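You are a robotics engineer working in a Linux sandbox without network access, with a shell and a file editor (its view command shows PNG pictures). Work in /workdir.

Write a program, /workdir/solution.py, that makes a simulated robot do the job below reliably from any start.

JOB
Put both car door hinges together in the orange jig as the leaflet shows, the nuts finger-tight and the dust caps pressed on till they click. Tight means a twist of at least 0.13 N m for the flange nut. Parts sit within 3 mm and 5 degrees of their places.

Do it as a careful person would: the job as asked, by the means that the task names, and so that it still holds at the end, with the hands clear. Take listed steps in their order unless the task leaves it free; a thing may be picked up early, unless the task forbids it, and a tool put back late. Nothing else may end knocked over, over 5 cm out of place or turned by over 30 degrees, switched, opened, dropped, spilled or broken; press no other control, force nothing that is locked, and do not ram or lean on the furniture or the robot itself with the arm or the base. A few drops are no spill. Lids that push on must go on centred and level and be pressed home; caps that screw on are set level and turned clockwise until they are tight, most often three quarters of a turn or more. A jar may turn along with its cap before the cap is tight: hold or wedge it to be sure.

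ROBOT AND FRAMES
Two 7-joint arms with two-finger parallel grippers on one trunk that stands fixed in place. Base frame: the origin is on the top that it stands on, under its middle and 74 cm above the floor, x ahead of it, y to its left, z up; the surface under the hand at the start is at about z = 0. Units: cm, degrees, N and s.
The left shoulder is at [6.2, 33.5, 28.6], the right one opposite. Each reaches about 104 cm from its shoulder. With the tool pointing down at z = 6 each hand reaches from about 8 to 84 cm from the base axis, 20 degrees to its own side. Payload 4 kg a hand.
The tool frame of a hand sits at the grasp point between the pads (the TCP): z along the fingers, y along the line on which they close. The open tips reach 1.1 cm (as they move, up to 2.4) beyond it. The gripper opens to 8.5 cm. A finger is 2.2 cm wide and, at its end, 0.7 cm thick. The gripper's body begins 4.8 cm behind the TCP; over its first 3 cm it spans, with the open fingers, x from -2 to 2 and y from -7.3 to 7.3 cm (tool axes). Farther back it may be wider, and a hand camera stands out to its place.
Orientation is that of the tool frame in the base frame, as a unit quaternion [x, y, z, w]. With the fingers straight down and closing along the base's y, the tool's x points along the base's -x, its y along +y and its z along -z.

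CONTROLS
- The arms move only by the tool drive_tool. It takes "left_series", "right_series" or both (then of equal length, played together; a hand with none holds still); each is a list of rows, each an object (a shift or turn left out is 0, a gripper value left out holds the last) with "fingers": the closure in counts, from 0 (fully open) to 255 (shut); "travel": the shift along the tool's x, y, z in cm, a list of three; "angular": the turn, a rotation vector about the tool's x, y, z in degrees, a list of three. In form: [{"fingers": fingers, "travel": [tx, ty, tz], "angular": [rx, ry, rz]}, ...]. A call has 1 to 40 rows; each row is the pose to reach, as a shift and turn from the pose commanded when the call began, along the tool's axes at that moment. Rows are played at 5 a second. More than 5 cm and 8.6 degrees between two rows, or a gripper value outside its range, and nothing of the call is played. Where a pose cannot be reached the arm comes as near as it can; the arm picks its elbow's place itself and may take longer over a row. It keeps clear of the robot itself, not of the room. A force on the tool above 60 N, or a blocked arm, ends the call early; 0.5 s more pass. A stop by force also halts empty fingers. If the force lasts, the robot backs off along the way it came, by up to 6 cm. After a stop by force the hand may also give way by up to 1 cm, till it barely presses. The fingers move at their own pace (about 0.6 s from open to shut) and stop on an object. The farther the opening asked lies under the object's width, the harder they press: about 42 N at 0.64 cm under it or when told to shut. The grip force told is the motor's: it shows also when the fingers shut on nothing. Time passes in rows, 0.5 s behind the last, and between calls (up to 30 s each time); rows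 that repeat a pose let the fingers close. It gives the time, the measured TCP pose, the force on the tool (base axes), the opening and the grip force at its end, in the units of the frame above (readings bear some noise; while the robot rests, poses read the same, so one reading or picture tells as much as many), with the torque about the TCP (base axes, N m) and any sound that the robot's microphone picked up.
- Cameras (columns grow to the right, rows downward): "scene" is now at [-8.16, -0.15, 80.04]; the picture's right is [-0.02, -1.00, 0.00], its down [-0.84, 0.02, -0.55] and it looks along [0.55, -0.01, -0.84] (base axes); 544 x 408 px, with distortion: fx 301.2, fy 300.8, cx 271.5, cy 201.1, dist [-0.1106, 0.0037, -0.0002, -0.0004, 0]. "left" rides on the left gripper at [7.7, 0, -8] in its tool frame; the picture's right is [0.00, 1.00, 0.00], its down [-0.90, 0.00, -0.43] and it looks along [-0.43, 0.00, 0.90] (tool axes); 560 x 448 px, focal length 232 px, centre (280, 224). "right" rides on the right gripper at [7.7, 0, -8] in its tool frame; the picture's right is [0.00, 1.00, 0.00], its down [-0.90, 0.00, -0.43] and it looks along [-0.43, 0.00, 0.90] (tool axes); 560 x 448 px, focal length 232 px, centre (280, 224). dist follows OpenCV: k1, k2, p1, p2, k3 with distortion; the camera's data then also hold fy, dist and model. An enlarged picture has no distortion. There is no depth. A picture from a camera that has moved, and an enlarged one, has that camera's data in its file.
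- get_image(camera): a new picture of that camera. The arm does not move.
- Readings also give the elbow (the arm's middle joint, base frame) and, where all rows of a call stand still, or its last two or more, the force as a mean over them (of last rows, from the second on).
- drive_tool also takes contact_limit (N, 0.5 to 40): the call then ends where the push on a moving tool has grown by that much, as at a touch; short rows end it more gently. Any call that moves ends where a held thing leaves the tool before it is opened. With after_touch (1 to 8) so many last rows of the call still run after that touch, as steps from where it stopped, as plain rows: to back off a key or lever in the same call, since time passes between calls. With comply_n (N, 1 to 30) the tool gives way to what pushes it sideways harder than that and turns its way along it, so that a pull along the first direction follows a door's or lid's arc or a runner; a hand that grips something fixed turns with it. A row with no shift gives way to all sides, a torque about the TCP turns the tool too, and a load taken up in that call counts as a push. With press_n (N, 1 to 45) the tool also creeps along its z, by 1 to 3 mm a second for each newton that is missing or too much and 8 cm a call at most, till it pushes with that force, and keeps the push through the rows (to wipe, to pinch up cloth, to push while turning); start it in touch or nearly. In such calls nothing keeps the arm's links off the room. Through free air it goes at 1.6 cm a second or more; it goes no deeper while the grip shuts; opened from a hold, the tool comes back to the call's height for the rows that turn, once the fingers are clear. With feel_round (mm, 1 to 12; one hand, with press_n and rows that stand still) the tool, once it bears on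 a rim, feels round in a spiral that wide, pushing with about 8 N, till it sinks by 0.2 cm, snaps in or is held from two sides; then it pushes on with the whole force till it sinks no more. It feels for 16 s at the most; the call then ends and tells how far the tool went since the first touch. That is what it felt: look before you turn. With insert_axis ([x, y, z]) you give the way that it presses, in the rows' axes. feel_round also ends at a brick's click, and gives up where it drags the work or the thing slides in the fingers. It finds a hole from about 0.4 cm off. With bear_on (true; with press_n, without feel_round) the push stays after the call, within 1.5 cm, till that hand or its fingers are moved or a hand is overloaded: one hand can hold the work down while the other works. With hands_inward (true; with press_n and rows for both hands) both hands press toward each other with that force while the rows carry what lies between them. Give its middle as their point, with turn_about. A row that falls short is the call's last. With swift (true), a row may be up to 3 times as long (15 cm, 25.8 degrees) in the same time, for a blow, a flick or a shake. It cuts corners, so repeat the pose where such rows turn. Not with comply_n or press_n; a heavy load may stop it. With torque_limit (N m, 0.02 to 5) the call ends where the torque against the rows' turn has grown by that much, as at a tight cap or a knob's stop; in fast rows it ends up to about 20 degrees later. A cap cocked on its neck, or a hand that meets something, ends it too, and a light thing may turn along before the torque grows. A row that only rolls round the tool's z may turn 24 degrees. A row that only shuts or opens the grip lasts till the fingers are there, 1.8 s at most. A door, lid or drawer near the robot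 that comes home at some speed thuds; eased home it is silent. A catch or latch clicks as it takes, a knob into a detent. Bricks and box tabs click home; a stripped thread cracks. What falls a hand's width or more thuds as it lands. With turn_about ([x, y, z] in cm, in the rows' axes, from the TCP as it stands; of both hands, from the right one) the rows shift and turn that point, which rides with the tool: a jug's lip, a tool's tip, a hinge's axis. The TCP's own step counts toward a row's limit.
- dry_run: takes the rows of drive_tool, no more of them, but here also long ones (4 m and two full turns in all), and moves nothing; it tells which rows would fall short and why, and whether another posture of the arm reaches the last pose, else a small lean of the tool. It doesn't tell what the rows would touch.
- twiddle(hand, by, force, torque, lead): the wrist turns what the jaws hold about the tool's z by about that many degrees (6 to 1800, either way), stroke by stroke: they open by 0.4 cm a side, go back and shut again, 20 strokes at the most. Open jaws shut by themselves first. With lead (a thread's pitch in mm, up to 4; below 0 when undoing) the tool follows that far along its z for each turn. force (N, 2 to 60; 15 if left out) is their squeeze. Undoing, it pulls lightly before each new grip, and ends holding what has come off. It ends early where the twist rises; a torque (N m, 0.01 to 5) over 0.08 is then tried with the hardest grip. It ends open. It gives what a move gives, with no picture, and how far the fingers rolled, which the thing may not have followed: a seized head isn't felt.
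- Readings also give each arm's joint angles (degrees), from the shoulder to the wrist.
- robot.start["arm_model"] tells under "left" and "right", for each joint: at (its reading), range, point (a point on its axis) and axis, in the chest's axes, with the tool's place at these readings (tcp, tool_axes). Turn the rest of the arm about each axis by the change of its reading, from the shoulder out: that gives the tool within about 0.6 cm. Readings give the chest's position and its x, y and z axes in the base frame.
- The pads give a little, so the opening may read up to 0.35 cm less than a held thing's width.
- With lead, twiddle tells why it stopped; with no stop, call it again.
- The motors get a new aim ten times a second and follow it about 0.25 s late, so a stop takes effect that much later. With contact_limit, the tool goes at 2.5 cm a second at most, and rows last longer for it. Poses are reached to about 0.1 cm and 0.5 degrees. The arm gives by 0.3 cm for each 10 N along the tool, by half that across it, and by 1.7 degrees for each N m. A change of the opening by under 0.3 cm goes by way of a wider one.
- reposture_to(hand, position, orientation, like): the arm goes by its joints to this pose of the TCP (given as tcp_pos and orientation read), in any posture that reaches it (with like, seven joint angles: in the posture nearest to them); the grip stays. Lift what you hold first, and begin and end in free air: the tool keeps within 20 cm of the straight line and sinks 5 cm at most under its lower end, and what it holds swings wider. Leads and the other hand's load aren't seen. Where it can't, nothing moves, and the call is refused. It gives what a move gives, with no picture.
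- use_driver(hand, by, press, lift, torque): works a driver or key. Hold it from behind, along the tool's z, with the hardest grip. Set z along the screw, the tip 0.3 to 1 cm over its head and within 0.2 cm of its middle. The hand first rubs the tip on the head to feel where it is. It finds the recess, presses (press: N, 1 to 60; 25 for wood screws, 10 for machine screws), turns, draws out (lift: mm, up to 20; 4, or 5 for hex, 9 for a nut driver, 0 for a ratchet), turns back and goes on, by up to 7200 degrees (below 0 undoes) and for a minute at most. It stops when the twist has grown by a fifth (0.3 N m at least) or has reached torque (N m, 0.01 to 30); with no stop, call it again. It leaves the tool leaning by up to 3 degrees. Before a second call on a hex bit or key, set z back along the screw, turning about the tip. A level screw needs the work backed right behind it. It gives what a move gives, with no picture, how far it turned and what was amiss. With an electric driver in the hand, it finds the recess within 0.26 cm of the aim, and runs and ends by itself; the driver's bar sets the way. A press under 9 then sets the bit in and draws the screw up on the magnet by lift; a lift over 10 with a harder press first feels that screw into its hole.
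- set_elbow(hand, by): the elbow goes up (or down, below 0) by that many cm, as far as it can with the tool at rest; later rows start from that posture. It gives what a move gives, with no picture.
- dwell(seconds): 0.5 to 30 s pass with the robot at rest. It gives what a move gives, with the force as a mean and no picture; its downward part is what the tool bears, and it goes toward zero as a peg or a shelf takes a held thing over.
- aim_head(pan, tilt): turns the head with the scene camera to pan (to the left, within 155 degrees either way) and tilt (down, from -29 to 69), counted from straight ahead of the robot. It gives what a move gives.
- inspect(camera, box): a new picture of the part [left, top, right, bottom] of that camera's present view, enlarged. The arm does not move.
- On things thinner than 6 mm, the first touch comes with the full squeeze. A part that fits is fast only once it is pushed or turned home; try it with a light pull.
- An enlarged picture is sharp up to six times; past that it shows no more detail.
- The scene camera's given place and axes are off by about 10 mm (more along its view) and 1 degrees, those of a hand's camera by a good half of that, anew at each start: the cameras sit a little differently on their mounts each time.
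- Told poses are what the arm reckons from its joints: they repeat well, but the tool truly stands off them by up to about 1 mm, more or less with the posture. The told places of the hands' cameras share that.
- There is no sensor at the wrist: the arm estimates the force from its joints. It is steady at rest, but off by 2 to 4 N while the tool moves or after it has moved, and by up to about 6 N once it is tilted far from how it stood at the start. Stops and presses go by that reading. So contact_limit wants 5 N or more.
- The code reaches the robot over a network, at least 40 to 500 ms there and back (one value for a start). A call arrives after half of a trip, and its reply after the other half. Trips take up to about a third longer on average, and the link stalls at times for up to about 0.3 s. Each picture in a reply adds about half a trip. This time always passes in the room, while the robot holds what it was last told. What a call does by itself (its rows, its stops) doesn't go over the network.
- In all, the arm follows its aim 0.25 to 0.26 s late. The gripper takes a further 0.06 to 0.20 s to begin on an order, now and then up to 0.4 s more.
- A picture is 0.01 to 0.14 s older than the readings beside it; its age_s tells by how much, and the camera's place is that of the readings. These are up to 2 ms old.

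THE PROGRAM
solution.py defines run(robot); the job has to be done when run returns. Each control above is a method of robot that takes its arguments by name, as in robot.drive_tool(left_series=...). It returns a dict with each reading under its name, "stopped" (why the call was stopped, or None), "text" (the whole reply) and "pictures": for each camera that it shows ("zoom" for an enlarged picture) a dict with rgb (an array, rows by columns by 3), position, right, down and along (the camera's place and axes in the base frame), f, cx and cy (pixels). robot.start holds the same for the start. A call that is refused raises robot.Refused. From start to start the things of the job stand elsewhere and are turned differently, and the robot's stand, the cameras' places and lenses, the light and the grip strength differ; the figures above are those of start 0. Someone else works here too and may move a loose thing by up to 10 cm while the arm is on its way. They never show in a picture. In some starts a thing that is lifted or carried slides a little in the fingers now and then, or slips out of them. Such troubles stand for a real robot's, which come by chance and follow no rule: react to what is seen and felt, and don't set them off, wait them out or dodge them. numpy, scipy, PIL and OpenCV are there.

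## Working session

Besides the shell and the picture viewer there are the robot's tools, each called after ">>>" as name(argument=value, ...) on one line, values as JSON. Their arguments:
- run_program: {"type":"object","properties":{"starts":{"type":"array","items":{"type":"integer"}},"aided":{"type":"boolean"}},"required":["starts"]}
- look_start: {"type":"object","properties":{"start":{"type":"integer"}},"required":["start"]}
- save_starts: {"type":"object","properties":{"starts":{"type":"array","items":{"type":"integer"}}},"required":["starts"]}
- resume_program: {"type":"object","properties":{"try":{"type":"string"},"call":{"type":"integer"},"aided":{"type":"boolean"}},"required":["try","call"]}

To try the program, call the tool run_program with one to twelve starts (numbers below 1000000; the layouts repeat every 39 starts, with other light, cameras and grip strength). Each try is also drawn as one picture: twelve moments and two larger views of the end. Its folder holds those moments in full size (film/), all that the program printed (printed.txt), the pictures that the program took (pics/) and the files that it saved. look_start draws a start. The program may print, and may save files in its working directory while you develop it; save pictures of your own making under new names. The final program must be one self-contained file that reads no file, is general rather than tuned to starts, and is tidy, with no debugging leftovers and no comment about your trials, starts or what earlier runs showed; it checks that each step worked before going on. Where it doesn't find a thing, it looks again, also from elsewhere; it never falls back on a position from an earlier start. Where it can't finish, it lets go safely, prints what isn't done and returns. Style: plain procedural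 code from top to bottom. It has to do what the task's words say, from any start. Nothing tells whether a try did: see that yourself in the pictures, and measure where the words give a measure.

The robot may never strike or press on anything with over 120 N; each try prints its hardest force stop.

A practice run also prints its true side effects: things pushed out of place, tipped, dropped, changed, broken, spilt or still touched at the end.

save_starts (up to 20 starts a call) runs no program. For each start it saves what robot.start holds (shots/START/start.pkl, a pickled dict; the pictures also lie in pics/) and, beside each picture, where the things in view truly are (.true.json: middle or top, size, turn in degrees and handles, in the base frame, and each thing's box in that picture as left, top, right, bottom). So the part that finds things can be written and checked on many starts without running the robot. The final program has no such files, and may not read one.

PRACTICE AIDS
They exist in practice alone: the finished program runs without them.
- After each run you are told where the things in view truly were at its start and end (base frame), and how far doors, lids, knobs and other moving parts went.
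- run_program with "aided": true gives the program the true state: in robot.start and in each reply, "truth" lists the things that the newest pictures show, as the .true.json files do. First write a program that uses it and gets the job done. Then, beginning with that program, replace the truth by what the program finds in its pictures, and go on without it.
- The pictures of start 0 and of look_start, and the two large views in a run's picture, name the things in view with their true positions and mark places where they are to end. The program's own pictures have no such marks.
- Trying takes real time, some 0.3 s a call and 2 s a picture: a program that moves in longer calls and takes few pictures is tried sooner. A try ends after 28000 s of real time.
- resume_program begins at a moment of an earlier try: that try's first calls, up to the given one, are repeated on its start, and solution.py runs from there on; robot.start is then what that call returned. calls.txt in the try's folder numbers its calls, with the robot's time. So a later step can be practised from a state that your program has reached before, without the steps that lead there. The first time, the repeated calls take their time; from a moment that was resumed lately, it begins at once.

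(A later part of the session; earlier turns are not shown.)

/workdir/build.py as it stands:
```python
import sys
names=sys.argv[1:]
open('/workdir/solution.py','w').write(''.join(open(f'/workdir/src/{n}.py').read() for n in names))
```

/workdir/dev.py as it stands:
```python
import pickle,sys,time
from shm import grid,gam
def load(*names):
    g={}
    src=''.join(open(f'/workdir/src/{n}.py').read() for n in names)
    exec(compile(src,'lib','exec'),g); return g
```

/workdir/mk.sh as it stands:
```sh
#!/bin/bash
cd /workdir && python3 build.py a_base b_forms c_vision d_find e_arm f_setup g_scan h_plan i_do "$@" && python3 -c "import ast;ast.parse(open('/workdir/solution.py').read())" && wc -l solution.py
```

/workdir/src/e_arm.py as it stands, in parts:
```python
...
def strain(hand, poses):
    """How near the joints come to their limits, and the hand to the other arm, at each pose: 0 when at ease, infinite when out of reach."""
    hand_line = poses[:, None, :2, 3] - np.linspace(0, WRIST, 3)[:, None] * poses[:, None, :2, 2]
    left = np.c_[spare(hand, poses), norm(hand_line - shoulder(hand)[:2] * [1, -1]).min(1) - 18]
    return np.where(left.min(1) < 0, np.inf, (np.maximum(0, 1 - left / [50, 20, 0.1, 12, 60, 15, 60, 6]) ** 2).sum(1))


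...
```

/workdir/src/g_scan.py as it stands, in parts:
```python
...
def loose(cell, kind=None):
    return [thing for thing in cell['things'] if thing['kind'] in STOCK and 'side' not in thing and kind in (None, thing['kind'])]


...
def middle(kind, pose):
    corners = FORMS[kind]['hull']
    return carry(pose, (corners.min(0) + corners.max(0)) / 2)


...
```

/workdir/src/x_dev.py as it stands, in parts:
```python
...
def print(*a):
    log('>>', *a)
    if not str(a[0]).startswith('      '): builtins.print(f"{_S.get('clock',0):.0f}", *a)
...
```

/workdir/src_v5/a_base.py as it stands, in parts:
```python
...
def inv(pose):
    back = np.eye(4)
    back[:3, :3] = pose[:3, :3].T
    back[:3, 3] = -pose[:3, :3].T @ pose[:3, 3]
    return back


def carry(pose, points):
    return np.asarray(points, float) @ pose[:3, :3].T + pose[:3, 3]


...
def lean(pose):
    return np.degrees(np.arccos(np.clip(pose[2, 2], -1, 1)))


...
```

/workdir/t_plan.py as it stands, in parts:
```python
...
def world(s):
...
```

```bash
cd /workdir; for s in 281 286; do echo == $s; grep -n "INSTALL\|>>\|studied\|plan shove" runs/028_start$s/log.txt | cut -c1-250 | tail -42; done
```

```text
== 281
922:2315 1709.4   studied nut [30.6, -12.8, -0.0] [31.38, -13.74, 2.95] l90 s 0.37 e -0.22 truth []
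1003:2684 2019.5 INSTALL nut 1 call 929
1018:2735 2049.7   studied nut [31.4, -41.7, 1.3] [31.75, -41.8, 1.92] l13 s 0.33 e -0.13 truth []
1019:2735 2049.7 >> Trying anew: the nut is not where it was.
1080:2904 2175.1   studied nut [22.9, -33.8, 0.5] none truth []
1081:2904 2175.1 >> Trying anew: the nut is not where it was.
1149:3082 2314.4   studied nut [28.4, 2.1, 0.0] [29.73, 3.12, 4.42] l110 s 0.45 e -0.04 truth [([29.8, 3.0, 4.4], 112), ([28.8, 0.0, 5.9], 0)]
1156:3121 2338.3   studied nut [28.5, -11.9, 0.0] none truth []
1164:3165 2368.7   studied nut [28.4, -4.9, 0.0] [25.58, -6.74, 2.15] l112 s 0.39 e -0.05 truth [([29.8, 3.0, 4.4], 112), ([28.8, 0.0, 5.9], 0)]
1165:3165 2368.7 >> Trying anew: no nut was found.
1234:3363 2524.3   studied nut [28.4, 2.1, 0.0] [29.74, 3.11, 4.38] l112 s 0.53 e 0.09 truth [([29.8, 3.0, 4.4], 112), ([28.8, 0.0, 5.9], 0)]
1246:3424 2561.1   studied nut [29.7, 3.1, 4.4] [29.75, 3.12, 4.43] l112 s 0.58 e -0.00 truth [([29.8, 3.0, 4.4], 112), ([28.8, 0.0, 5.9], 0)]
1247:3424 2561.1 >> Trying anew: the nut is not where it was.
1312:3585 2685.2   studied nut [25.5, -7.7, 1.5] [25.47, -7.55, 2.13] l93 s 0.39 e -0.07 truth [([28.8, 0.0, 5.9], 0)]
1313:3585 2685.2 >> Trying anew: the nut is not where it was.
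1326:3635 2716.5   studied nut [28.8, -13.3, 0.0] none truth []
1348:3707 2767.8   studied nut [31.1, -17.2, 0.0] [31.4, -13.68, 2.96] l98 s 0.41 e -0.18 truth []
1394:3825 2868.6   studied nut [28.4, 2.1, 0.0] [25.44, -1.74, 1.74] l97 s 0.47 e 0.01 truth [([29.8, 3.0, 4.4], 112), ([28.8, 0.0, 5.9], 0)]
1407:3892 2923.0 >> Trying anew: the fingers closed to 0.0 cm on the nut.
1425:3957 2973.8 >> Trying anew: the fingers closed to 0.0 cm on the nut.
1439:4020 3010.3 >> Trying anew: the fingers closed to 0.0 cm on the nut.
1455:4095 3057.5 >> Trying anew: the fingers closed to 0.0 cm on the nut.
1470:4166 3093.6   studied nut [25.4, -1.7, 1.7] [29.71, 3.14, 4.59] l112 s 0.55 e 0.10 truth [([29.8, 3.0, 4.4], 112), ([28.8, 0.0, 5.9], 0)]
1482:4224 3127.9   studied nut [29.7, 3.1, 4.6] [29.75, 3.12, 4.4] l112 s 0.59 e 0.00 truth [([29.8, 3.0, 4.4], 112), ([28.8, 0.0, 5.9], 0)]
1494:4270 3157.5   studied nut [29.7, 3.1, 4.4] [29.74, 3.1, 4.37] l113 s 0.56 e -0.02 truth [([29.8, 3.0, 4.4], 112), ([28.8, 0.0, 5.9], 0)]
1495:4270 3157.5 >> Trying anew: the nut is not where it was.
1508:4311 3183.3   studied nut [28.8, -13.3, 0.0] [31.99, -9.29, 3.12] l101 s 0.39 e -0.16 truth []
1536:4389 3247.5   studied nut [17.1, 23.6, 1.3] [18.62, 28.45, 2.07] l14 s 0.36 e -0.09 truth []
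1537:4389 3247.5 >> Trying anew: the nut is not where it was.
1552:4439 3290.3   studied nut [28.8, -13.3, 0.0] none truth []
1625:4603 3447.8   studied nut [25.7, -9.1, 1.5] [25.73, -7.23, 2.2] l106 s 0.39 e -0.08 truth []
1626:4603 3447.8 >> Trying anew: the nut is not where it was.
1639:4645 3479.5   studied nut [28.8, -13.3, 0.0] [31.53, -13.73, 3.01] l89 s 0.39 e -0.21 truth []
1649:4685 3504.0   studied nut [30.7, 4.2, -0.0] [29.96, 2.96, 4.45] l113 s 0.48 e -0.05 truth [([29.8, 3.0, 4.4], 112), ([28.8, 0.0, 5.9], 0)]
1709:4825 3638.3   studied nut [28.4, 2.1, 0.0] [29.39, 3.16, 3.02] l86 s 0.50 e 0.02 truth [([29.8, 3.0, 4.4], 112), ([28.8, 0.0, 5.9], 0)]
1721:4879 3671.1   studied nut [29.4, 3.2, 3.0] [29.81, 3.15, 4.53] l113 s 0.49 e -0.01 truth [([29.8, 3.0, 4.4], 112), ([28.8, 0.0, 5.9], 0)]
1722:4879 3671.1 >> Trying anew: the nut is not where it was.
1792:5048 3820.9   studied nut [28.4, 2.1, 0.0] [29.76, 3.09, 4.44] l112 s 0.58 e -0.01 truth [([29.8, 3.0, 4.4], 112), ([28.8, 0.0, 5.9], 0)]
1799:5088 3843.9   studied nut [28.5, -11.9, 0.0] [31.99, -9.28, 3.06] l99 s 0.34 e -0.21 truth []
1806:5134 3870.7   studied nut [28.4, -4.9, 0.0] none truth [([29.8, 3.0, 4.4], 112), ([28.8, 0.0, 5.9], 0)]
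1807:5134 3870.7 >> Trying anew: no nut was found.
1808:5134 3870.7 >> Stopped: the nut could not be fitted. Not done: right flange nut, left dust cap, right dust cap
== 286
2060:6541 4602.4   studied nut [29.8, 18.0, 4.3] [29.85, 17.96, 4.3] l116 s 0.59 e 0.07 truth [([28.8, 15.0, 5.9], 0), ([29.9, 17.9, 4.3], 116)]
2072:6581 4626.9   studied nut [29.9, 18.0, 4.3] [29.85, 17.96, 4.32] l116 s 0.59 e 0.06 truth [([28.8, 15.0, 5.9], 0), ([29.9, 17.9, 4.3], 116)]
2084:6630 4657.5   studied nut [29.8, 18.0, 4.3] [29.84, 17.96, 4.31] l116 s 0.58 e 0.06 truth [([28.8, 15.0, 5.9], 0), ([29.9, 17.9, 4.3], 116)]
2085:6630 4657.5   plan shove nut [30.21, 18.22, 4.53] h65 l116 None None
2086:6630 4657.5 >> Trying anew: there was no way to grasp the nut.
2098:6677 4687.9   studied nut [29.8, 18.0, 4.3] [29.84, 17.96, 4.31] l116 s 0.60 e 0.08 truth [([28.8, 15.0, 5.9], 0), ([29.9, 17.9, 4.3], 116)]
2110:6724 4719.7   studied nut [29.8, 18.0, 4.3] [29.84, 17.96, 4.3] l116 s 0.58 e 0.05 truth [([28.8, 15.0, 5.9], 0), ([29.9, 17.9, 4.3], 116)]
2122:6775 4752.2   studied nut [29.8, 18.0, 4.3] [29.83, 17.97, 4.28] l116 s 0.57 e 0.05 truth [([28.8, 15.0, 5.9], 0), ([29.9, 17.9, 4.3], 116)]
2134:6833 4784.6   studied nut [29.8, 18.0, 4.3] [29.83, 17.98, 4.32] l117 s 0.59 e 0.07 truth [([28.8, 15.0, 5.9], 0), ([29.9, 17.9, 4.3], 116)]
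2146:6887 4817.0   studied nut [29.8, 18.0, 4.3] [29.85, 17.96, 4.3] l117 s 0.59 e 0.06 truth [([28.8, 15.0, 5.9], 0), ([29.9, 17.9, 4.3], 116)]
2158:6936 4848.6   studied nut [29.9, 18.0, 4.3] [29.84, 17.96, 4.31] l116 s 0.57 e 0.05 truth [([28.8, 15.0, 5.9], 0), ([29.9, 17.9, 4.3], 116)]
2170:6985 4879.3   studied nut [29.8, 18.0, 4.3] [29.84, 17.98, 4.31] l116 s 0.58 e 0.07 truth [([28.8, 15.0, 5.9], 0), ([29.9, 17.9, 4.3], 116)]
2182:7034 4907.6   studied nut [29.8, 18.0, 4.3] [29.84, 17.99, 4.34] l116 s 0.59 e 0.06 truth [([28.8, 15.0, 5.9], 0), ([29.9, 17.9, 4.3], 116)]
2194:7083 4936.3   studied nut [29.8, 18.0, 4.3] [29.84, 17.97, 4.32] l116 s 0.59 e 0.06 truth [([28.8, 15.0, 5.9], 0), ([29.9, 17.9, 4.3], 116)]
2206:7135 4967.4   studied nut [29.8, 18.0, 4.3] [29.84, 17.95, 4.26] l117 s 0.58 e 0.06 truth [([28.8, 15.0, 5.9], 0), ([29.9, 17.9, 4.3], 116)]
2207:7135 4967.4   plan shove nut [30.21, 18.22, 4.5] h-31 l117 None None
2208:7135 4967.4 >> Trying anew: there was no way to grasp the nut.
2220:7189 4999.4   studied nut [29.8, 18.0, 4.3] [29.84, 17.96, 4.3] l116 s 0.59 e 0.07 truth [([28.8, 15.0, 5.9], 0), ([29.9, 17.9, 4.3], 116)]
2232:7238 5031.1   studied nut [29.8, 18.0, 4.3] [29.84, 17.98, 4.31] l116 s 0.57 e 0.06 truth [([28.8, 15.0, 5.9], 0), ([29.9, 17.9, 4.3], 116)]
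2244:7285 5062.0   studied nut [29.8, 18.0, 4.3] [29.84, 17.96, 4.33] l116 s 0.59 e 0.06 truth [([28.8, 15.0, 5.9], 0), ([29.9, 17.9, 4.3], 116)]
2256:7335 5093.5   studied nut [29.8, 18.0, 4.3] [29.84, 17.96, 4.3] l116 s 0.58 e 0.05 truth [([28.8, 15.0, 5.9], 0), ([29.9, 17.9, 4.3], 116)]
2268:7385 5124.6   studied nut [29.8, 18.0, 4.3] [29.83, 17.97, 4.3] l116 s 0.59 e 0.08 truth [([28.8, 15.0, 5.9], 0), ([29.9, 17.9, 4.3], 116)]
2280:7437 5155.7   studied nut [29.8, 18.0, 4.3] [29.84, 17.96, 4.31] l116 s 0.59 e 0.07 truth [([28.8, 15.0, 5.9], 0), ([29.9, 17.9, 4.3], 116)]
2292:7491 5187.8   studied nut [29.8, 18.0, 4.3] [29.84, 17.98, 4.29] l117 s 0.57 e 0.05 truth [([28.8, 15.0, 5.9], 0), ([29.9, 17.9, 4.3], 116)]
2304:7541 5218.2   studied nut [29.8, 18.0, 4.3] [29.84, 17.96, 4.28] l117 s 0.59 e 0.06 truth [([28.8, 15.0, 5.9], 0), ([29.9, 17.9, 4.3], 116)]
2316:7592 5250.4   studied nut [29.8, 18.0, 4.3] [29.84, 17.96, 4.28] l116 s 0.59 e 0.08 truth [([28.8, 15.0, 5.9], 0), ([29.9, 17.9, 4.3], 116)]
2328:7648 5282.4   studied nut [29.8, 18.0, 4.3] [29.83, 17.96, 4.27] l117 s 0.58 e 0.06 truth [([28.8, 15.0, 5.9], 0), ([29.9, 17.9, 4.3], 116)]
2329:7648 5282.4   plan shove nut [30.2, 18.21, 4.5] h-31 l117 None None
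2330:7648 5282.4 >> Trying anew: there was no way to grasp the nut.
2342:7698 5314.0   studied nut [29.8, 18.0, 4.3] [29.84, 17.97, 4.32] l116 s 0.59 e 0.06 truth [([28.8, 15.0, 5.9], 0), ([29.9, 17.9, 4.3], 116)]
2354:7751 5346.9   studied nut [29.8, 18.0, 4.3] [29.84, 17.96, 4.28] l116 s 0.60 e 0.08 truth [([28.8, 15.0, 5.9], 0), ([29.9, 17.9, 4.3], 116)]
2366:7800 5376.4   studied nut [29.8, 18.0, 4.3] [29.83, 17.96, 4.26] l117 s 0.57 e 0.05 truth [([28.8, 15.0, 5.9], 0), ([29.9, 17.9, 4.3], 116)]
2378:7849 5407.6   studied nut [29.8, 18.0, 4.3] [29.84, 17.96, 4.29] l116 s 0.59 e 0.06 truth [([28.8, 15.0, 5.9], 0), ([29.9, 17.9, 4.3], 116)]
2390:7898 5437.5   studied nut [29.8, 18.0, 4.3] [29.85, 17.96, 4.32] l116 s 0.58 e 0.07 truth [([28.8, 15.0, 5.9], 0), ([29.9, 17.9, 4.3], 116)]
2402:7949 5467.9   studied nut [29.9, 18.0, 4.3] [29.83, 17.98, 4.29] l117 s 0.57 e 0.05 truth [([28.8, 15.0, 5.9], 0), ([29.9, 17.9, 4.3], 116)]
2414:8002 5499.5   studied nut [29.8, 18.0, 4.3] [29.84, 17.98, 4.31] l117 s 0.56 e 0.04 truth [([28.8, 15.0, 5.9], 0), ([29.9, 17.9, 4.3], 116)]
2426:8056 5533.3   studied nut [29.8, 18.0, 4.3] [29.83, 17.97, 4.3] l117 s 0.59 e 0.06 truth [([28.8, 15.0, 5.9], 0), ([29.9, 17.9, 4.3], 116)]
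2438:8108 5564.7   studied nut [29.8, 18.0, 4.3] [29.83, 17.95, 4.28] l116 s 0.59 e 0.07 truth [([28.8, 15.0, 5.9], 0), ([29.9, 17.9, 4.3], 116)]
2450:8158 5596.1   studied nut [29.8, 18.0, 4.3] [29.84, 17.98, 4.3] l116 s 0.59 e 0.07 truth [([28.8, 15.0, 5.9], 0), ([29.9, 17.9, 4.3], 116)]
2451:8159 5596.1   plan shove nut [30.21, 18.24, 4.52] h66 l116 None None
2452:8159 5596.1 >> Trying anew: there was no way to grasp the nut.
2453:8159 5596.1 >> Stopped: the nut could not be fitted. Not done: right flange nut, left dust cap, right dust cap
```

```bash
cd /workdir; ./mk.sh x_dev; cat t_plan.py | head -50; ls shots | wc -l
```

```text
2059 solution.py
import pickle,glob,json,numpy as np,sys,time
from dev import *
g=load('a_base','b_forms','c_vision','d_find','e_arm','g_scan','h_plan'); globals().update(g)
KIND={'body leaf':'body','blue dotted door leaf':'blue','yellow dotted door leaf':'yellow','flanged bush':'bush','flange nut':'nut','dust cap':'cap','peg board':'board'}
J=pickle.load(open('jigs.pkl','rb'))
def world(s):
    T=[]
    for f in glob.glob(f'shots/{s}/pics/*.true.json')+glob.glob(f'shots/{s}/*.true.json'):
        for t in json.load(open(f))['things']:
            if all(t['name']!=u['name'] or norm(np.subtract(t['centre'],u['centre']))>1 for u in T): T.append(t)
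    jig=J[s]; jig=shift(*jig[:2,3])@turn(z=heading(jig))
    cell=dict(things=[dict(kind='post', pose=np.eye(4))] + [dict(kind='base', pose=shift(*shoulder(hand)[:2])) for hand in HANDS],working=None,failed=[],unexplained=[],table=np.array([[-65,-33],[65,52.]]),told={})
    cell['jig']=dict(kind='jig',pose=jig); wall=jig@shift(y=52)
    cell['things']+=[cell['jig'],dict(kind='wall',pose=wall)]
    cell['hands']=[hand for hand in HANDS if carry(inv(wall), shoulder(hand))[1] < -18]
    for h in HANDS:
        cell['told'][h+'_tcp_pos']=parked(h)[:3,3]; cell['told'][h+'_orientation']=Rotation.from_matrix(parked(h)[:3,:3]).as_quat()
    for t in T:
        if t['name']=='leaflet': cell['things'].append(dict(kind='leaflet',pose=shift(*t['centre'][:2])@turn(z=t['yaw'])))
        if t['name'] not in KIND: continue
        k=KIND[t['name']]; tl=180-t['tilt'] if k=='bush' else t['tilt']
        R=turn(z=t['yaw']+(30 if k=='nut' else 0))@turn(x=tl)
        if 10<tl<170:
            d=carry(inv(jig),t['centre']); R=turn(z=heading(jig)+(0 if d[1]<0 and abs(d[0])<12 else 90*np.sign(d[0])))@turn(x=tl)
        P=shift(*t['centre'])@R@shift(*-middle(k,np.eye(4)))
        low=carry(P,FORMS[k]['hull'])[:,2].min(); P=shift(z=min((0,.77,1.02,1.55),key=lambda z:abs(z-low))-low)@P
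        cell['things'].append(dict(kind=k,pose=P))
    for b in loose(cell,'bush'):
        for bo in loose(cell,'board'):
            for x,y in PEGS:
                q=carry(bo['pose'],(x,y,0))
                if norm(q[:2]-b['pose'][:2,3])<.5: b['pose'][:2,3]=q[:2]
    return cell
def rt(cell,job,part):
    if not job: return ''
    hand=job['hand']
    a=route(hand, shift(z=4) @ job['grasp'], shift(z=5) @ job['place'], load(job), without(cell['things'], part))
    b=route(hand, parked(hand), above(job['grasp'],HOVER), load(None), cell['things'])
    return ('' if a else 'NOONWARD')+('' if b else 'NOROUTE')
if __name__=='__main__':
  for s in map(int,sys.argv[1:]):
    cell=world(s); out=[]; t0=time.time()
    for name,kinds,place in STEPS:
        for side,kind in zip((-1,1),kinds):
            goal=seat(cell,side,place)
            parts=sorted(loose(cell,kind),key=lambda p:(p['pose'][2,2]*goal[2,2]<.9,norm(p['pose'][:3,3]-goal[:3,3])))
            if kind=='bush': parts=[p for p in parts if p['pose'][2,2]*goal[2,2]>.9]
            if not parts: out.append(kind+':-'); cell['things'].append(dict(kind=kind,pose=goal,side=side)); continue
            part=parts[0]; txt=kind+':'
            for k in range(5):
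39
```

```bash
cd /workdir; export OMP_NUM_THREADS=1 OPENBLAS_NUM_THREADS=1; (timeout 500 python3 t_plan.py $(seq 0 19) > /tmp/p1.txt 2>&1 &  timeout 500 python3 t_plan.py $(seq 20 38) > /tmp/p2.txt 2>&1; wait); cat /tmp/p1.txt /tmp/p2.txt | cut -c1-260
```

```text
0 body:r5 body:[r9 w6.32 30/30 d-0.0]r4 bush:r7 bush:[r8 w1.58 20/20 d-0.0]r3 blue:r3 yellow:r4 bush:r4 bush:[r30 w2.38 20/20 d0.0]r3 nut:r3 nut:[r4 w1.7 10/10 d-0.0]r2 cap:r2 cap:r3 6s
1 body:r5 body:r6 bush:[r11 w1.58 20/20 d-0.0]l3 bush:[r7 w1.58 10/10 d-0.0]l3 blue:r3 yellow:l3 bush:r4 bush:[r34 w2.38 30/30 d-0.0]l4 nut:r6w1.96 nut:l2 cap:[l10 w2.49 20/20 d-0.0]l2 cap:l3 15s
2 body:l6 body:r8 bush:r3 bush:l3 blue:l3 yellow:l5 bush:r4 bush:l4 nut:r2 nut:[r6 w1.7 10/10 d-0.0]r2 cap:r2 cap:[r8 w2.49 20/20 d-0.0]r2 4s
3 body:l4 body:l4 bush:r3 bush:- blue:l7w5.32 yellow:l5 bush:r4 bush:- nut:r2 nut:r3 cap:r2 cap:[r10 w2.49 30/30 d-0.0]r2 2s
4 body:r5 body:l5 bush:[l11 w1.58 20/20 d-0.0]l3 bush:l3 blue:r4 yellow:l4 bush:r5 bush:l5 nut:r2 nut:[r12 w1.7 40/40 d-0.0]l2 cap:[r6 w2.49 10/10 d-0.0]l2 cap:[r6 w2.49 10/10 d-0.0]l2 9s
5 body:r4 body:[r9 w0.58 40/40 d-0.0]r6 bush:l3 bush:[l13 w1.58 30/30 d-0.0]l3 blue:l4 yellow:r6 bush:[l32 w2.38 20/20 d0.0]l4 bush:[l30 w2.38 10/10 d-0.0]r4 nut:r3 nut:[r10 w1.7 30/30 d-0.0]l3 cap:r2 cap:l2 10s
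6 body:l7w6.32 body:r7 bush:l6 bush:- blue:- yellow:[r8 w0.6 40/40 d-0.0]l3 bush:[r30 w2.38 20/20 d0.0]l3 bush:r4 nut:l3 nut:[r9 w1.7 30/30 d-0.0]r2 cap:l2 cap:[r8 w2.49 10/10 d-0.0]l2 8s
7 body:l4 body:[r8 w0.58 30/30 d-0.0]l4 bush:l4 bush:[r11 w1.58 20/20 d-0.0]l3 blue:l3 yellow:l4 bush:l4 bush:[r31 w2.38 20/20 d-0.0]l4 nut:r3 nut:[l8 w1.7 20/20 d-0.0]l3 cap:r2 cap:r4 8s
8 body:l6 body:l6 bush:[l11 w1.58 30/30 d-0.0]r3 bush:[l7 w1.58 10/10 d-0.0]l3 blue:r3 yellow:l4 bush:[l32 w2.38 20/20 d0.0]r4 bush:r7 nut:r2 nut:l2 cap:[r6 w2.49 20/20 d-0.0]r2 cap:[r7 w2.49 20/20 d-0.0]r2 9s
9 body:l6 body:[l12 w1.18 30/30 d-0.0]l4 bush:[l6 w1.58 10/10 d-0.0]l2 bush:l3 blue:l3 yellow:l4 bush:[l28 w2.38 10/10 d0.0]l4 bush:l7 nut:l3 nut:[l4 w1.7 10/10 d-0.0]l2 cap:[l6 w2.49 20/20 d-0.0]l2 cap:l2 4s
10 body:[l6 w0.58 30/30 d-0.0]l5 body:[l11 w6.32 40/40 d-0.0]l6 bush:l2 bush:- blue:[l4 w0.6 10/10 d-0.0]l4 yellow:l4 bush:l4 bush:l4 nut:l3 nut:[l8 w1.7 30/30 d-0.0]l2 cap:l3 cap:l3 4s
11 body:l5 body:r6 bush:r3 bush:[r13 w1.58 30/30 d-0.0]l3 blue:r4 yellow:l3 bush:r4 bush:[r33 w2.38 30/30 d0.0]r4 nut:l2 nut:[r6 w1.7 10/10 d-0.0]r3 cap:l3 cap:r3 7s
12 body:l5 body:r11w1.18 bush:l4 bush:r6 blue:r4 yellow:r2 bush:r4 bush:[r32 w2.38 30/30 d-0.0]r4 nut:r3 nut:l2 cap:r2 cap:r4 3s
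13 body:l7 body:l5 bush:l4 bush:- blue:[l13 w5.32 30/30 d-0.0]r2 yellow:r3 bush:[l34 w2.38 30/30 d-0.0]r4 bush:l4 nut:r2 nut:r2 cap:l3 cap:l3 4s
14 body:[r10 w0.58 40/40 d-0.0]r5 body:l5 bush:l3 bush:l3 blue:[l9 w0.6 40/40 d-0.0]r3 yellow:l3 bush:l4 bush:l4 nut:[l7 w1.7 10/10 d-0.0]l2 nut:l4 cap:l2 cap:r2 5s
15 body:l4 body:l8 bush:r3 bush:r5 blue:r12 yellow:l5 bush:r4 bush:r5 nut:r3 nut:l3 cap:[l10 w2.49 30/30 d-0.0]l2 cap:[r6 w2.49 10/10 d-0.0]l2 3s
16 body:r6 body:[r10 w0.58 20/20 d-0.0]l4 bush:[l11 w1.58 20/20 d-0.0]l3 bush:[r12 w1.58 20/20 d-0.0]l3 blue:l4 yellow:l3 bush:r4 bush:[r30 w2.38 20/20 d0.0]r4 nut:l2 nut:r2 cap:r3 cap:r4 12s
17 body:r5 body:r6 bush:r3 bush:[r12 w1.58 30/30 d-0.0]l3 blue:r3 yellow:l3 bush:r4 bush:[r32 w2.38 20/20 d0.0]r4 nut:r2 nut:[r8 w1.7 10/10 d-0.0]r2 cap:r2 cap:FAIL 11s
18 body:r6 body:l5 bush:[r9 w1.58 10/10 d-0.0]r3 bush:[r12 w1.58 30/30 d-0.0]r3 blue:r3 yellow:r3 bush:r5 bush:[r31 w2.38 20/20 d0.0]l4 nut:l2 nut:r3 cap:r2 cap:[l8 w2.49 20/20 d-0.0]l3 9s
19 body:[l8 w0.58 30/30 d-0.0]r4 body:r4 bush:r4 bush:l4 blue:r11 yellow:l5 bush:r4 bush:[r32 w2.38 30/30 d-0.0]l3 nut:l2 nut:[l6 w1.7 10/10 d-0.0]l2 cap:r2 cap:r2 7s
20 body:l4 body:l4 bush:[l9 w1.58 10/10 d-0.0]r2 bush:r5 blue:r3 yellow:r4 bush:r5 bush:[r31 w2.38 20/20 d0.0]r4 nut:[r9 w1.7 30/30 d-0.0]r2 nut:l2 cap:l2 cap:r4 8s
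21 body:l6 body:r7 bush:[l13 w1.58 30/30 d-0.0]r3 bush:l3 blue:l3 yellow:l3 bush:[l33 w2.38 30/30 d-0.0]l4 bush:r7 nut:l2 nut:[l7 w1.7 20/20 d-0.0]l3 cap:l3 cap:[l26 w2.49 50/40 d-0.0][r15 w2.49 50/40 d0.3]r3 25s
22 body:l6 body:l4 bush:r3 bush:r4 blue:r5 yellow:l4 bush:r4 bush:r5 nut:l5t nut:[l12 w1.7 40/40 d-0.0]l2 cap:l2 cap:r2 3s
23 body:l5 body:[r9 w0.58 30/30 d-0.0]l4 bush:r3 bush:r3 blue:l4 yellow:l4 bush:r4 bush:r5 nut:r3 nut:[r13 w1.7 40/40 d-0.0]r2 cap:l3 cap:[l7 w2.49 10/10 d-0.0]r2 5s
24 body:l4 body:[l7 w0.58 10/10 d-0.0]l5 bush:r3 bush:l4 blue:l3 yellow:l3 bush:r4 bush:[r31 w2.38 20/20 d0.0]r4 nut:[l11 w1.7 30/30 d-0.0]r2 nut:r4 cap:r3 cap:r3 6s
25 body:r5 body:r5 bush:l3 bush:r3 blue:l3 yellow:l3 bush:r4 bush:l4 nut:[r7 w1.7 20/20 d-0.0]r2 nut:[l9 w1.7 20/20 d-0.0]r2 cap:r3 cap:r5 5s
26 body:[r9 w0.58 30/30 d-0.0]l4 body:l5 bush:r3 bush:NOONWARD[r13 w1.58 20/20 d-0.0]l3 blue:r4 yellow:l6 bush:r4 bush:- nut:l2 nut:[r6 w1.7 0/0 d0.0]l2 cap:r3 cap:FAIL 13s
27 body:l4 body:[r13 w0.58 40/40 d-0.0]r5 bush:[l13 w1.58 30/30 d-0.0]r3 bush:l3 blue:[l9 w0.6 40/40 d-0.0]r4 yellow:r3 bush:[r32 w2.38 10/10 d-0.0]r4 bush:l4 nut:l3 nut:[r12 w1.7 40/40 d-0.0]r3 cap:l3 cap:[r27 w2.49 50/40 d-0.0][l17 w2.49 40/50 d-0.0]l2 29s
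28 body:[l12 w6.32 40/40 d-0.0]r5 body:l5 bush:[l12 w1.58 30/30 d-0.0]r2 bush:l3 blue:r3 yellow:l4 bush:[l33 w2.38 30/30 d-0.0]r4 bush:r7 nut:[r9 w1.7 30/30 d-0.0]r2 nut:[r13 w1.96 20/27 d-0.0]r3 cap:r4 cap:r4 11s
29 body:l6 body:r7 bush:r3 bush:[r14 w1.58 30/30 d-0.0]r3 blue:r4 yellow:r9 bush:r4 bush:[r35 w2.38 30/30 d-0.0]l4 nut:r2 nut:[l12 w1.7 40/40 d-0.0]l2 cap:[r8 w2.49 20/20 d-0.0]l2 cap:r4 10s
30 body:l10w1.18 body:l6 bush:[r9 w1.58 0/0 d0.0]r2 bush:[r12 w1.58 30/30 d-0.0]r2 blue:r4 yellow:l3 bush:r4 bush:[r34 w2.38 30/30 d0.0]l3 nut:r2 nut:l3 cap:l2 cap:l3 9s
31 body:r7 body:l8 bush:r3 bush:r4 blue:l4 yellow:l4 bush:r4 bush:r6 nut:l2 nut:l3 cap:r2 cap:r2 1s
32 body:r4 body:l8 bush:r4 bush:[l8 w1.58 10/10 d-0.0]r3 blue:l3 yellow:r4 bush:r4 bush:[r31 w2.38 10/10 d0.0]r4 nut:l2 nut:- cap:l3 cap:[l10 w2.49 30/30 d-0.0]r3 5s
33 body:r7 body:r4 bush:[l13 w1.58 30/30 d-0.0]r3 bush:l3 blue:r3 yellow:r5 bush:[l34 w2.38 30/30 d-0.0]r4 bush:r7 nut:r2 nut:[r6 w1.7 20/20 d-0.0]r3 cap:l3 cap:[l25 w2.49 40/50 d-0.0][l15 w2.49 40/50 d-0.0]l2 17s
34 body:r5 body:r7 bush:[r8 w1.58 20/20 d-0.0]r3 bush:[r9 w1.58 20/20 d-0.0]r3 blue:r3 yellow:r4 bush:[r29 w2.38 20/20 d-0.0]r3 bush:[r31 w2.38 30/30 d0.0]r3 nut:r2 nut:[r9 w1.7 30/30 d-0.0]r2 cap:r3 cap:r3 8s
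35 body:r8 body:r5 bush:[l12 w1.58 30/30 d-0.0]l3 bush:[r12 w1.58 20/20 d-0.0]l3 blue:r3 yellow:l3 bush:r5 bush:[r33 w2.38 30/30 d0.0]l4 nut:l3 nut:[r9 w1.7 30/30 d-0.0]l3 cap:l3 cap:l3 11s
36 body:r5 body:l7 bush:l3 bush:[l10 w1.58 20/20 d-0.0]r4 blue:r10 yellow:r4 bush:[l32 w2.38 20/20 d0.0]r4 bush:l4 nut:r3 nut:[l33 w2.06 50/40 d0.3][r27 w2.06 30/60 d0.9]r4 cap:r2 cap:l3 15s
37 body:r7 body:r8 bush:l4 bush:[l15 w1.58 40/40 d-0.0]r3 blue:l3 yellow:l4 bush:[l34 w2.38 30/30 d-0.0]r4 bush:l6 nut:r3 nut:[r9 w1.7 30/30 d-0.0]r3 cap:r3 cap:[l26 w2.49 50/40 d-0.0][r14 w2.49 40/50 d-0.0]r3 21s
38 body:l6 body:l5 bush:[l11 w1.58 30/30 d-0.0]r3 bush:[r13 w1.58 30/30 d-0.0]r3 blue:[l11 w5.32 20/20 d-0.0]r3 yellow:l3 bush:r6 bush:[r35 w2.38 40/40 d-0.0]r4 nut:r2 nut:l2 cap:l2 cap:[r6 w2.49 20/20 d-0.0]l3 11s
```

```bash
cd /workdir; export OMP_NUM_THREADS=1 OPENBLAS_NUM_THREADS=1; sed -i 's/min(1) - 18\]/min(1) - 0]/' src/e_arm.py; timeout 300 python3 t_plan.py 17 26 | cut -c1-260; sed -i 's/min(1) - 0\]/min(1) - 18]/' src/e_arm.py; grep -n "min(1) - 18" src/e_arm.py; python3 - <<'E'
from t_plan import *
for s in (17,26):
    c=world(s); print(s,c['hands'],[ (middle('cap',t['pose']).round(1).tolist(), round(lean(t['pose'])), carry(inv(c['jig']['pose']),middle('cap',t['pose'])).round(1).tolist()) for t in loose(c,'cap')])
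E
```

```text
17 body:r4 body:r6 bush:r3 bush:l3 blue:r3 yellow:l3 bush:r4 bush:l4 nut:r2 nut:[r7 w1.7 10/10 d-0.0]r2 cap:r2 cap:FAIL 7s
26 body:l4 body:l5 bush:r3 bush:NOROUTE[l9 w1.58 10/10 d-0.0]l3 blue:r3 yellow:l3 bush:r4 bush:- nut:l2 nut:[r6 w1.7 0/0 d0.0]l2 cap:r3 cap:FAIL 10s
36:    left = np.c_[spare(hand, poses), norm(hand_line - shoulder(hand)[:2] * [1, -1]).min(1) - 18]
17 ['left', 'right'] [([37.1, 8.1, 0.8], 0, [-8.2, 13.4, 0.8]), ([23.6, -6.0, 1.8], 0, [5.8, -0.2, 1.8])]
26 ['left', 'right'] [([33.6, 18.4, 1.6], 0, [-27.8, 15.6, 1.6]), ([17.4, -20.5, 1.4], 33, [11.3, -0.1, 1.4])]
```

```bash
cd /workdir; ./mk.sh x_dev; rm -rf src_v6; cp -r src src_v6
```

```text
2059 solution.py
```

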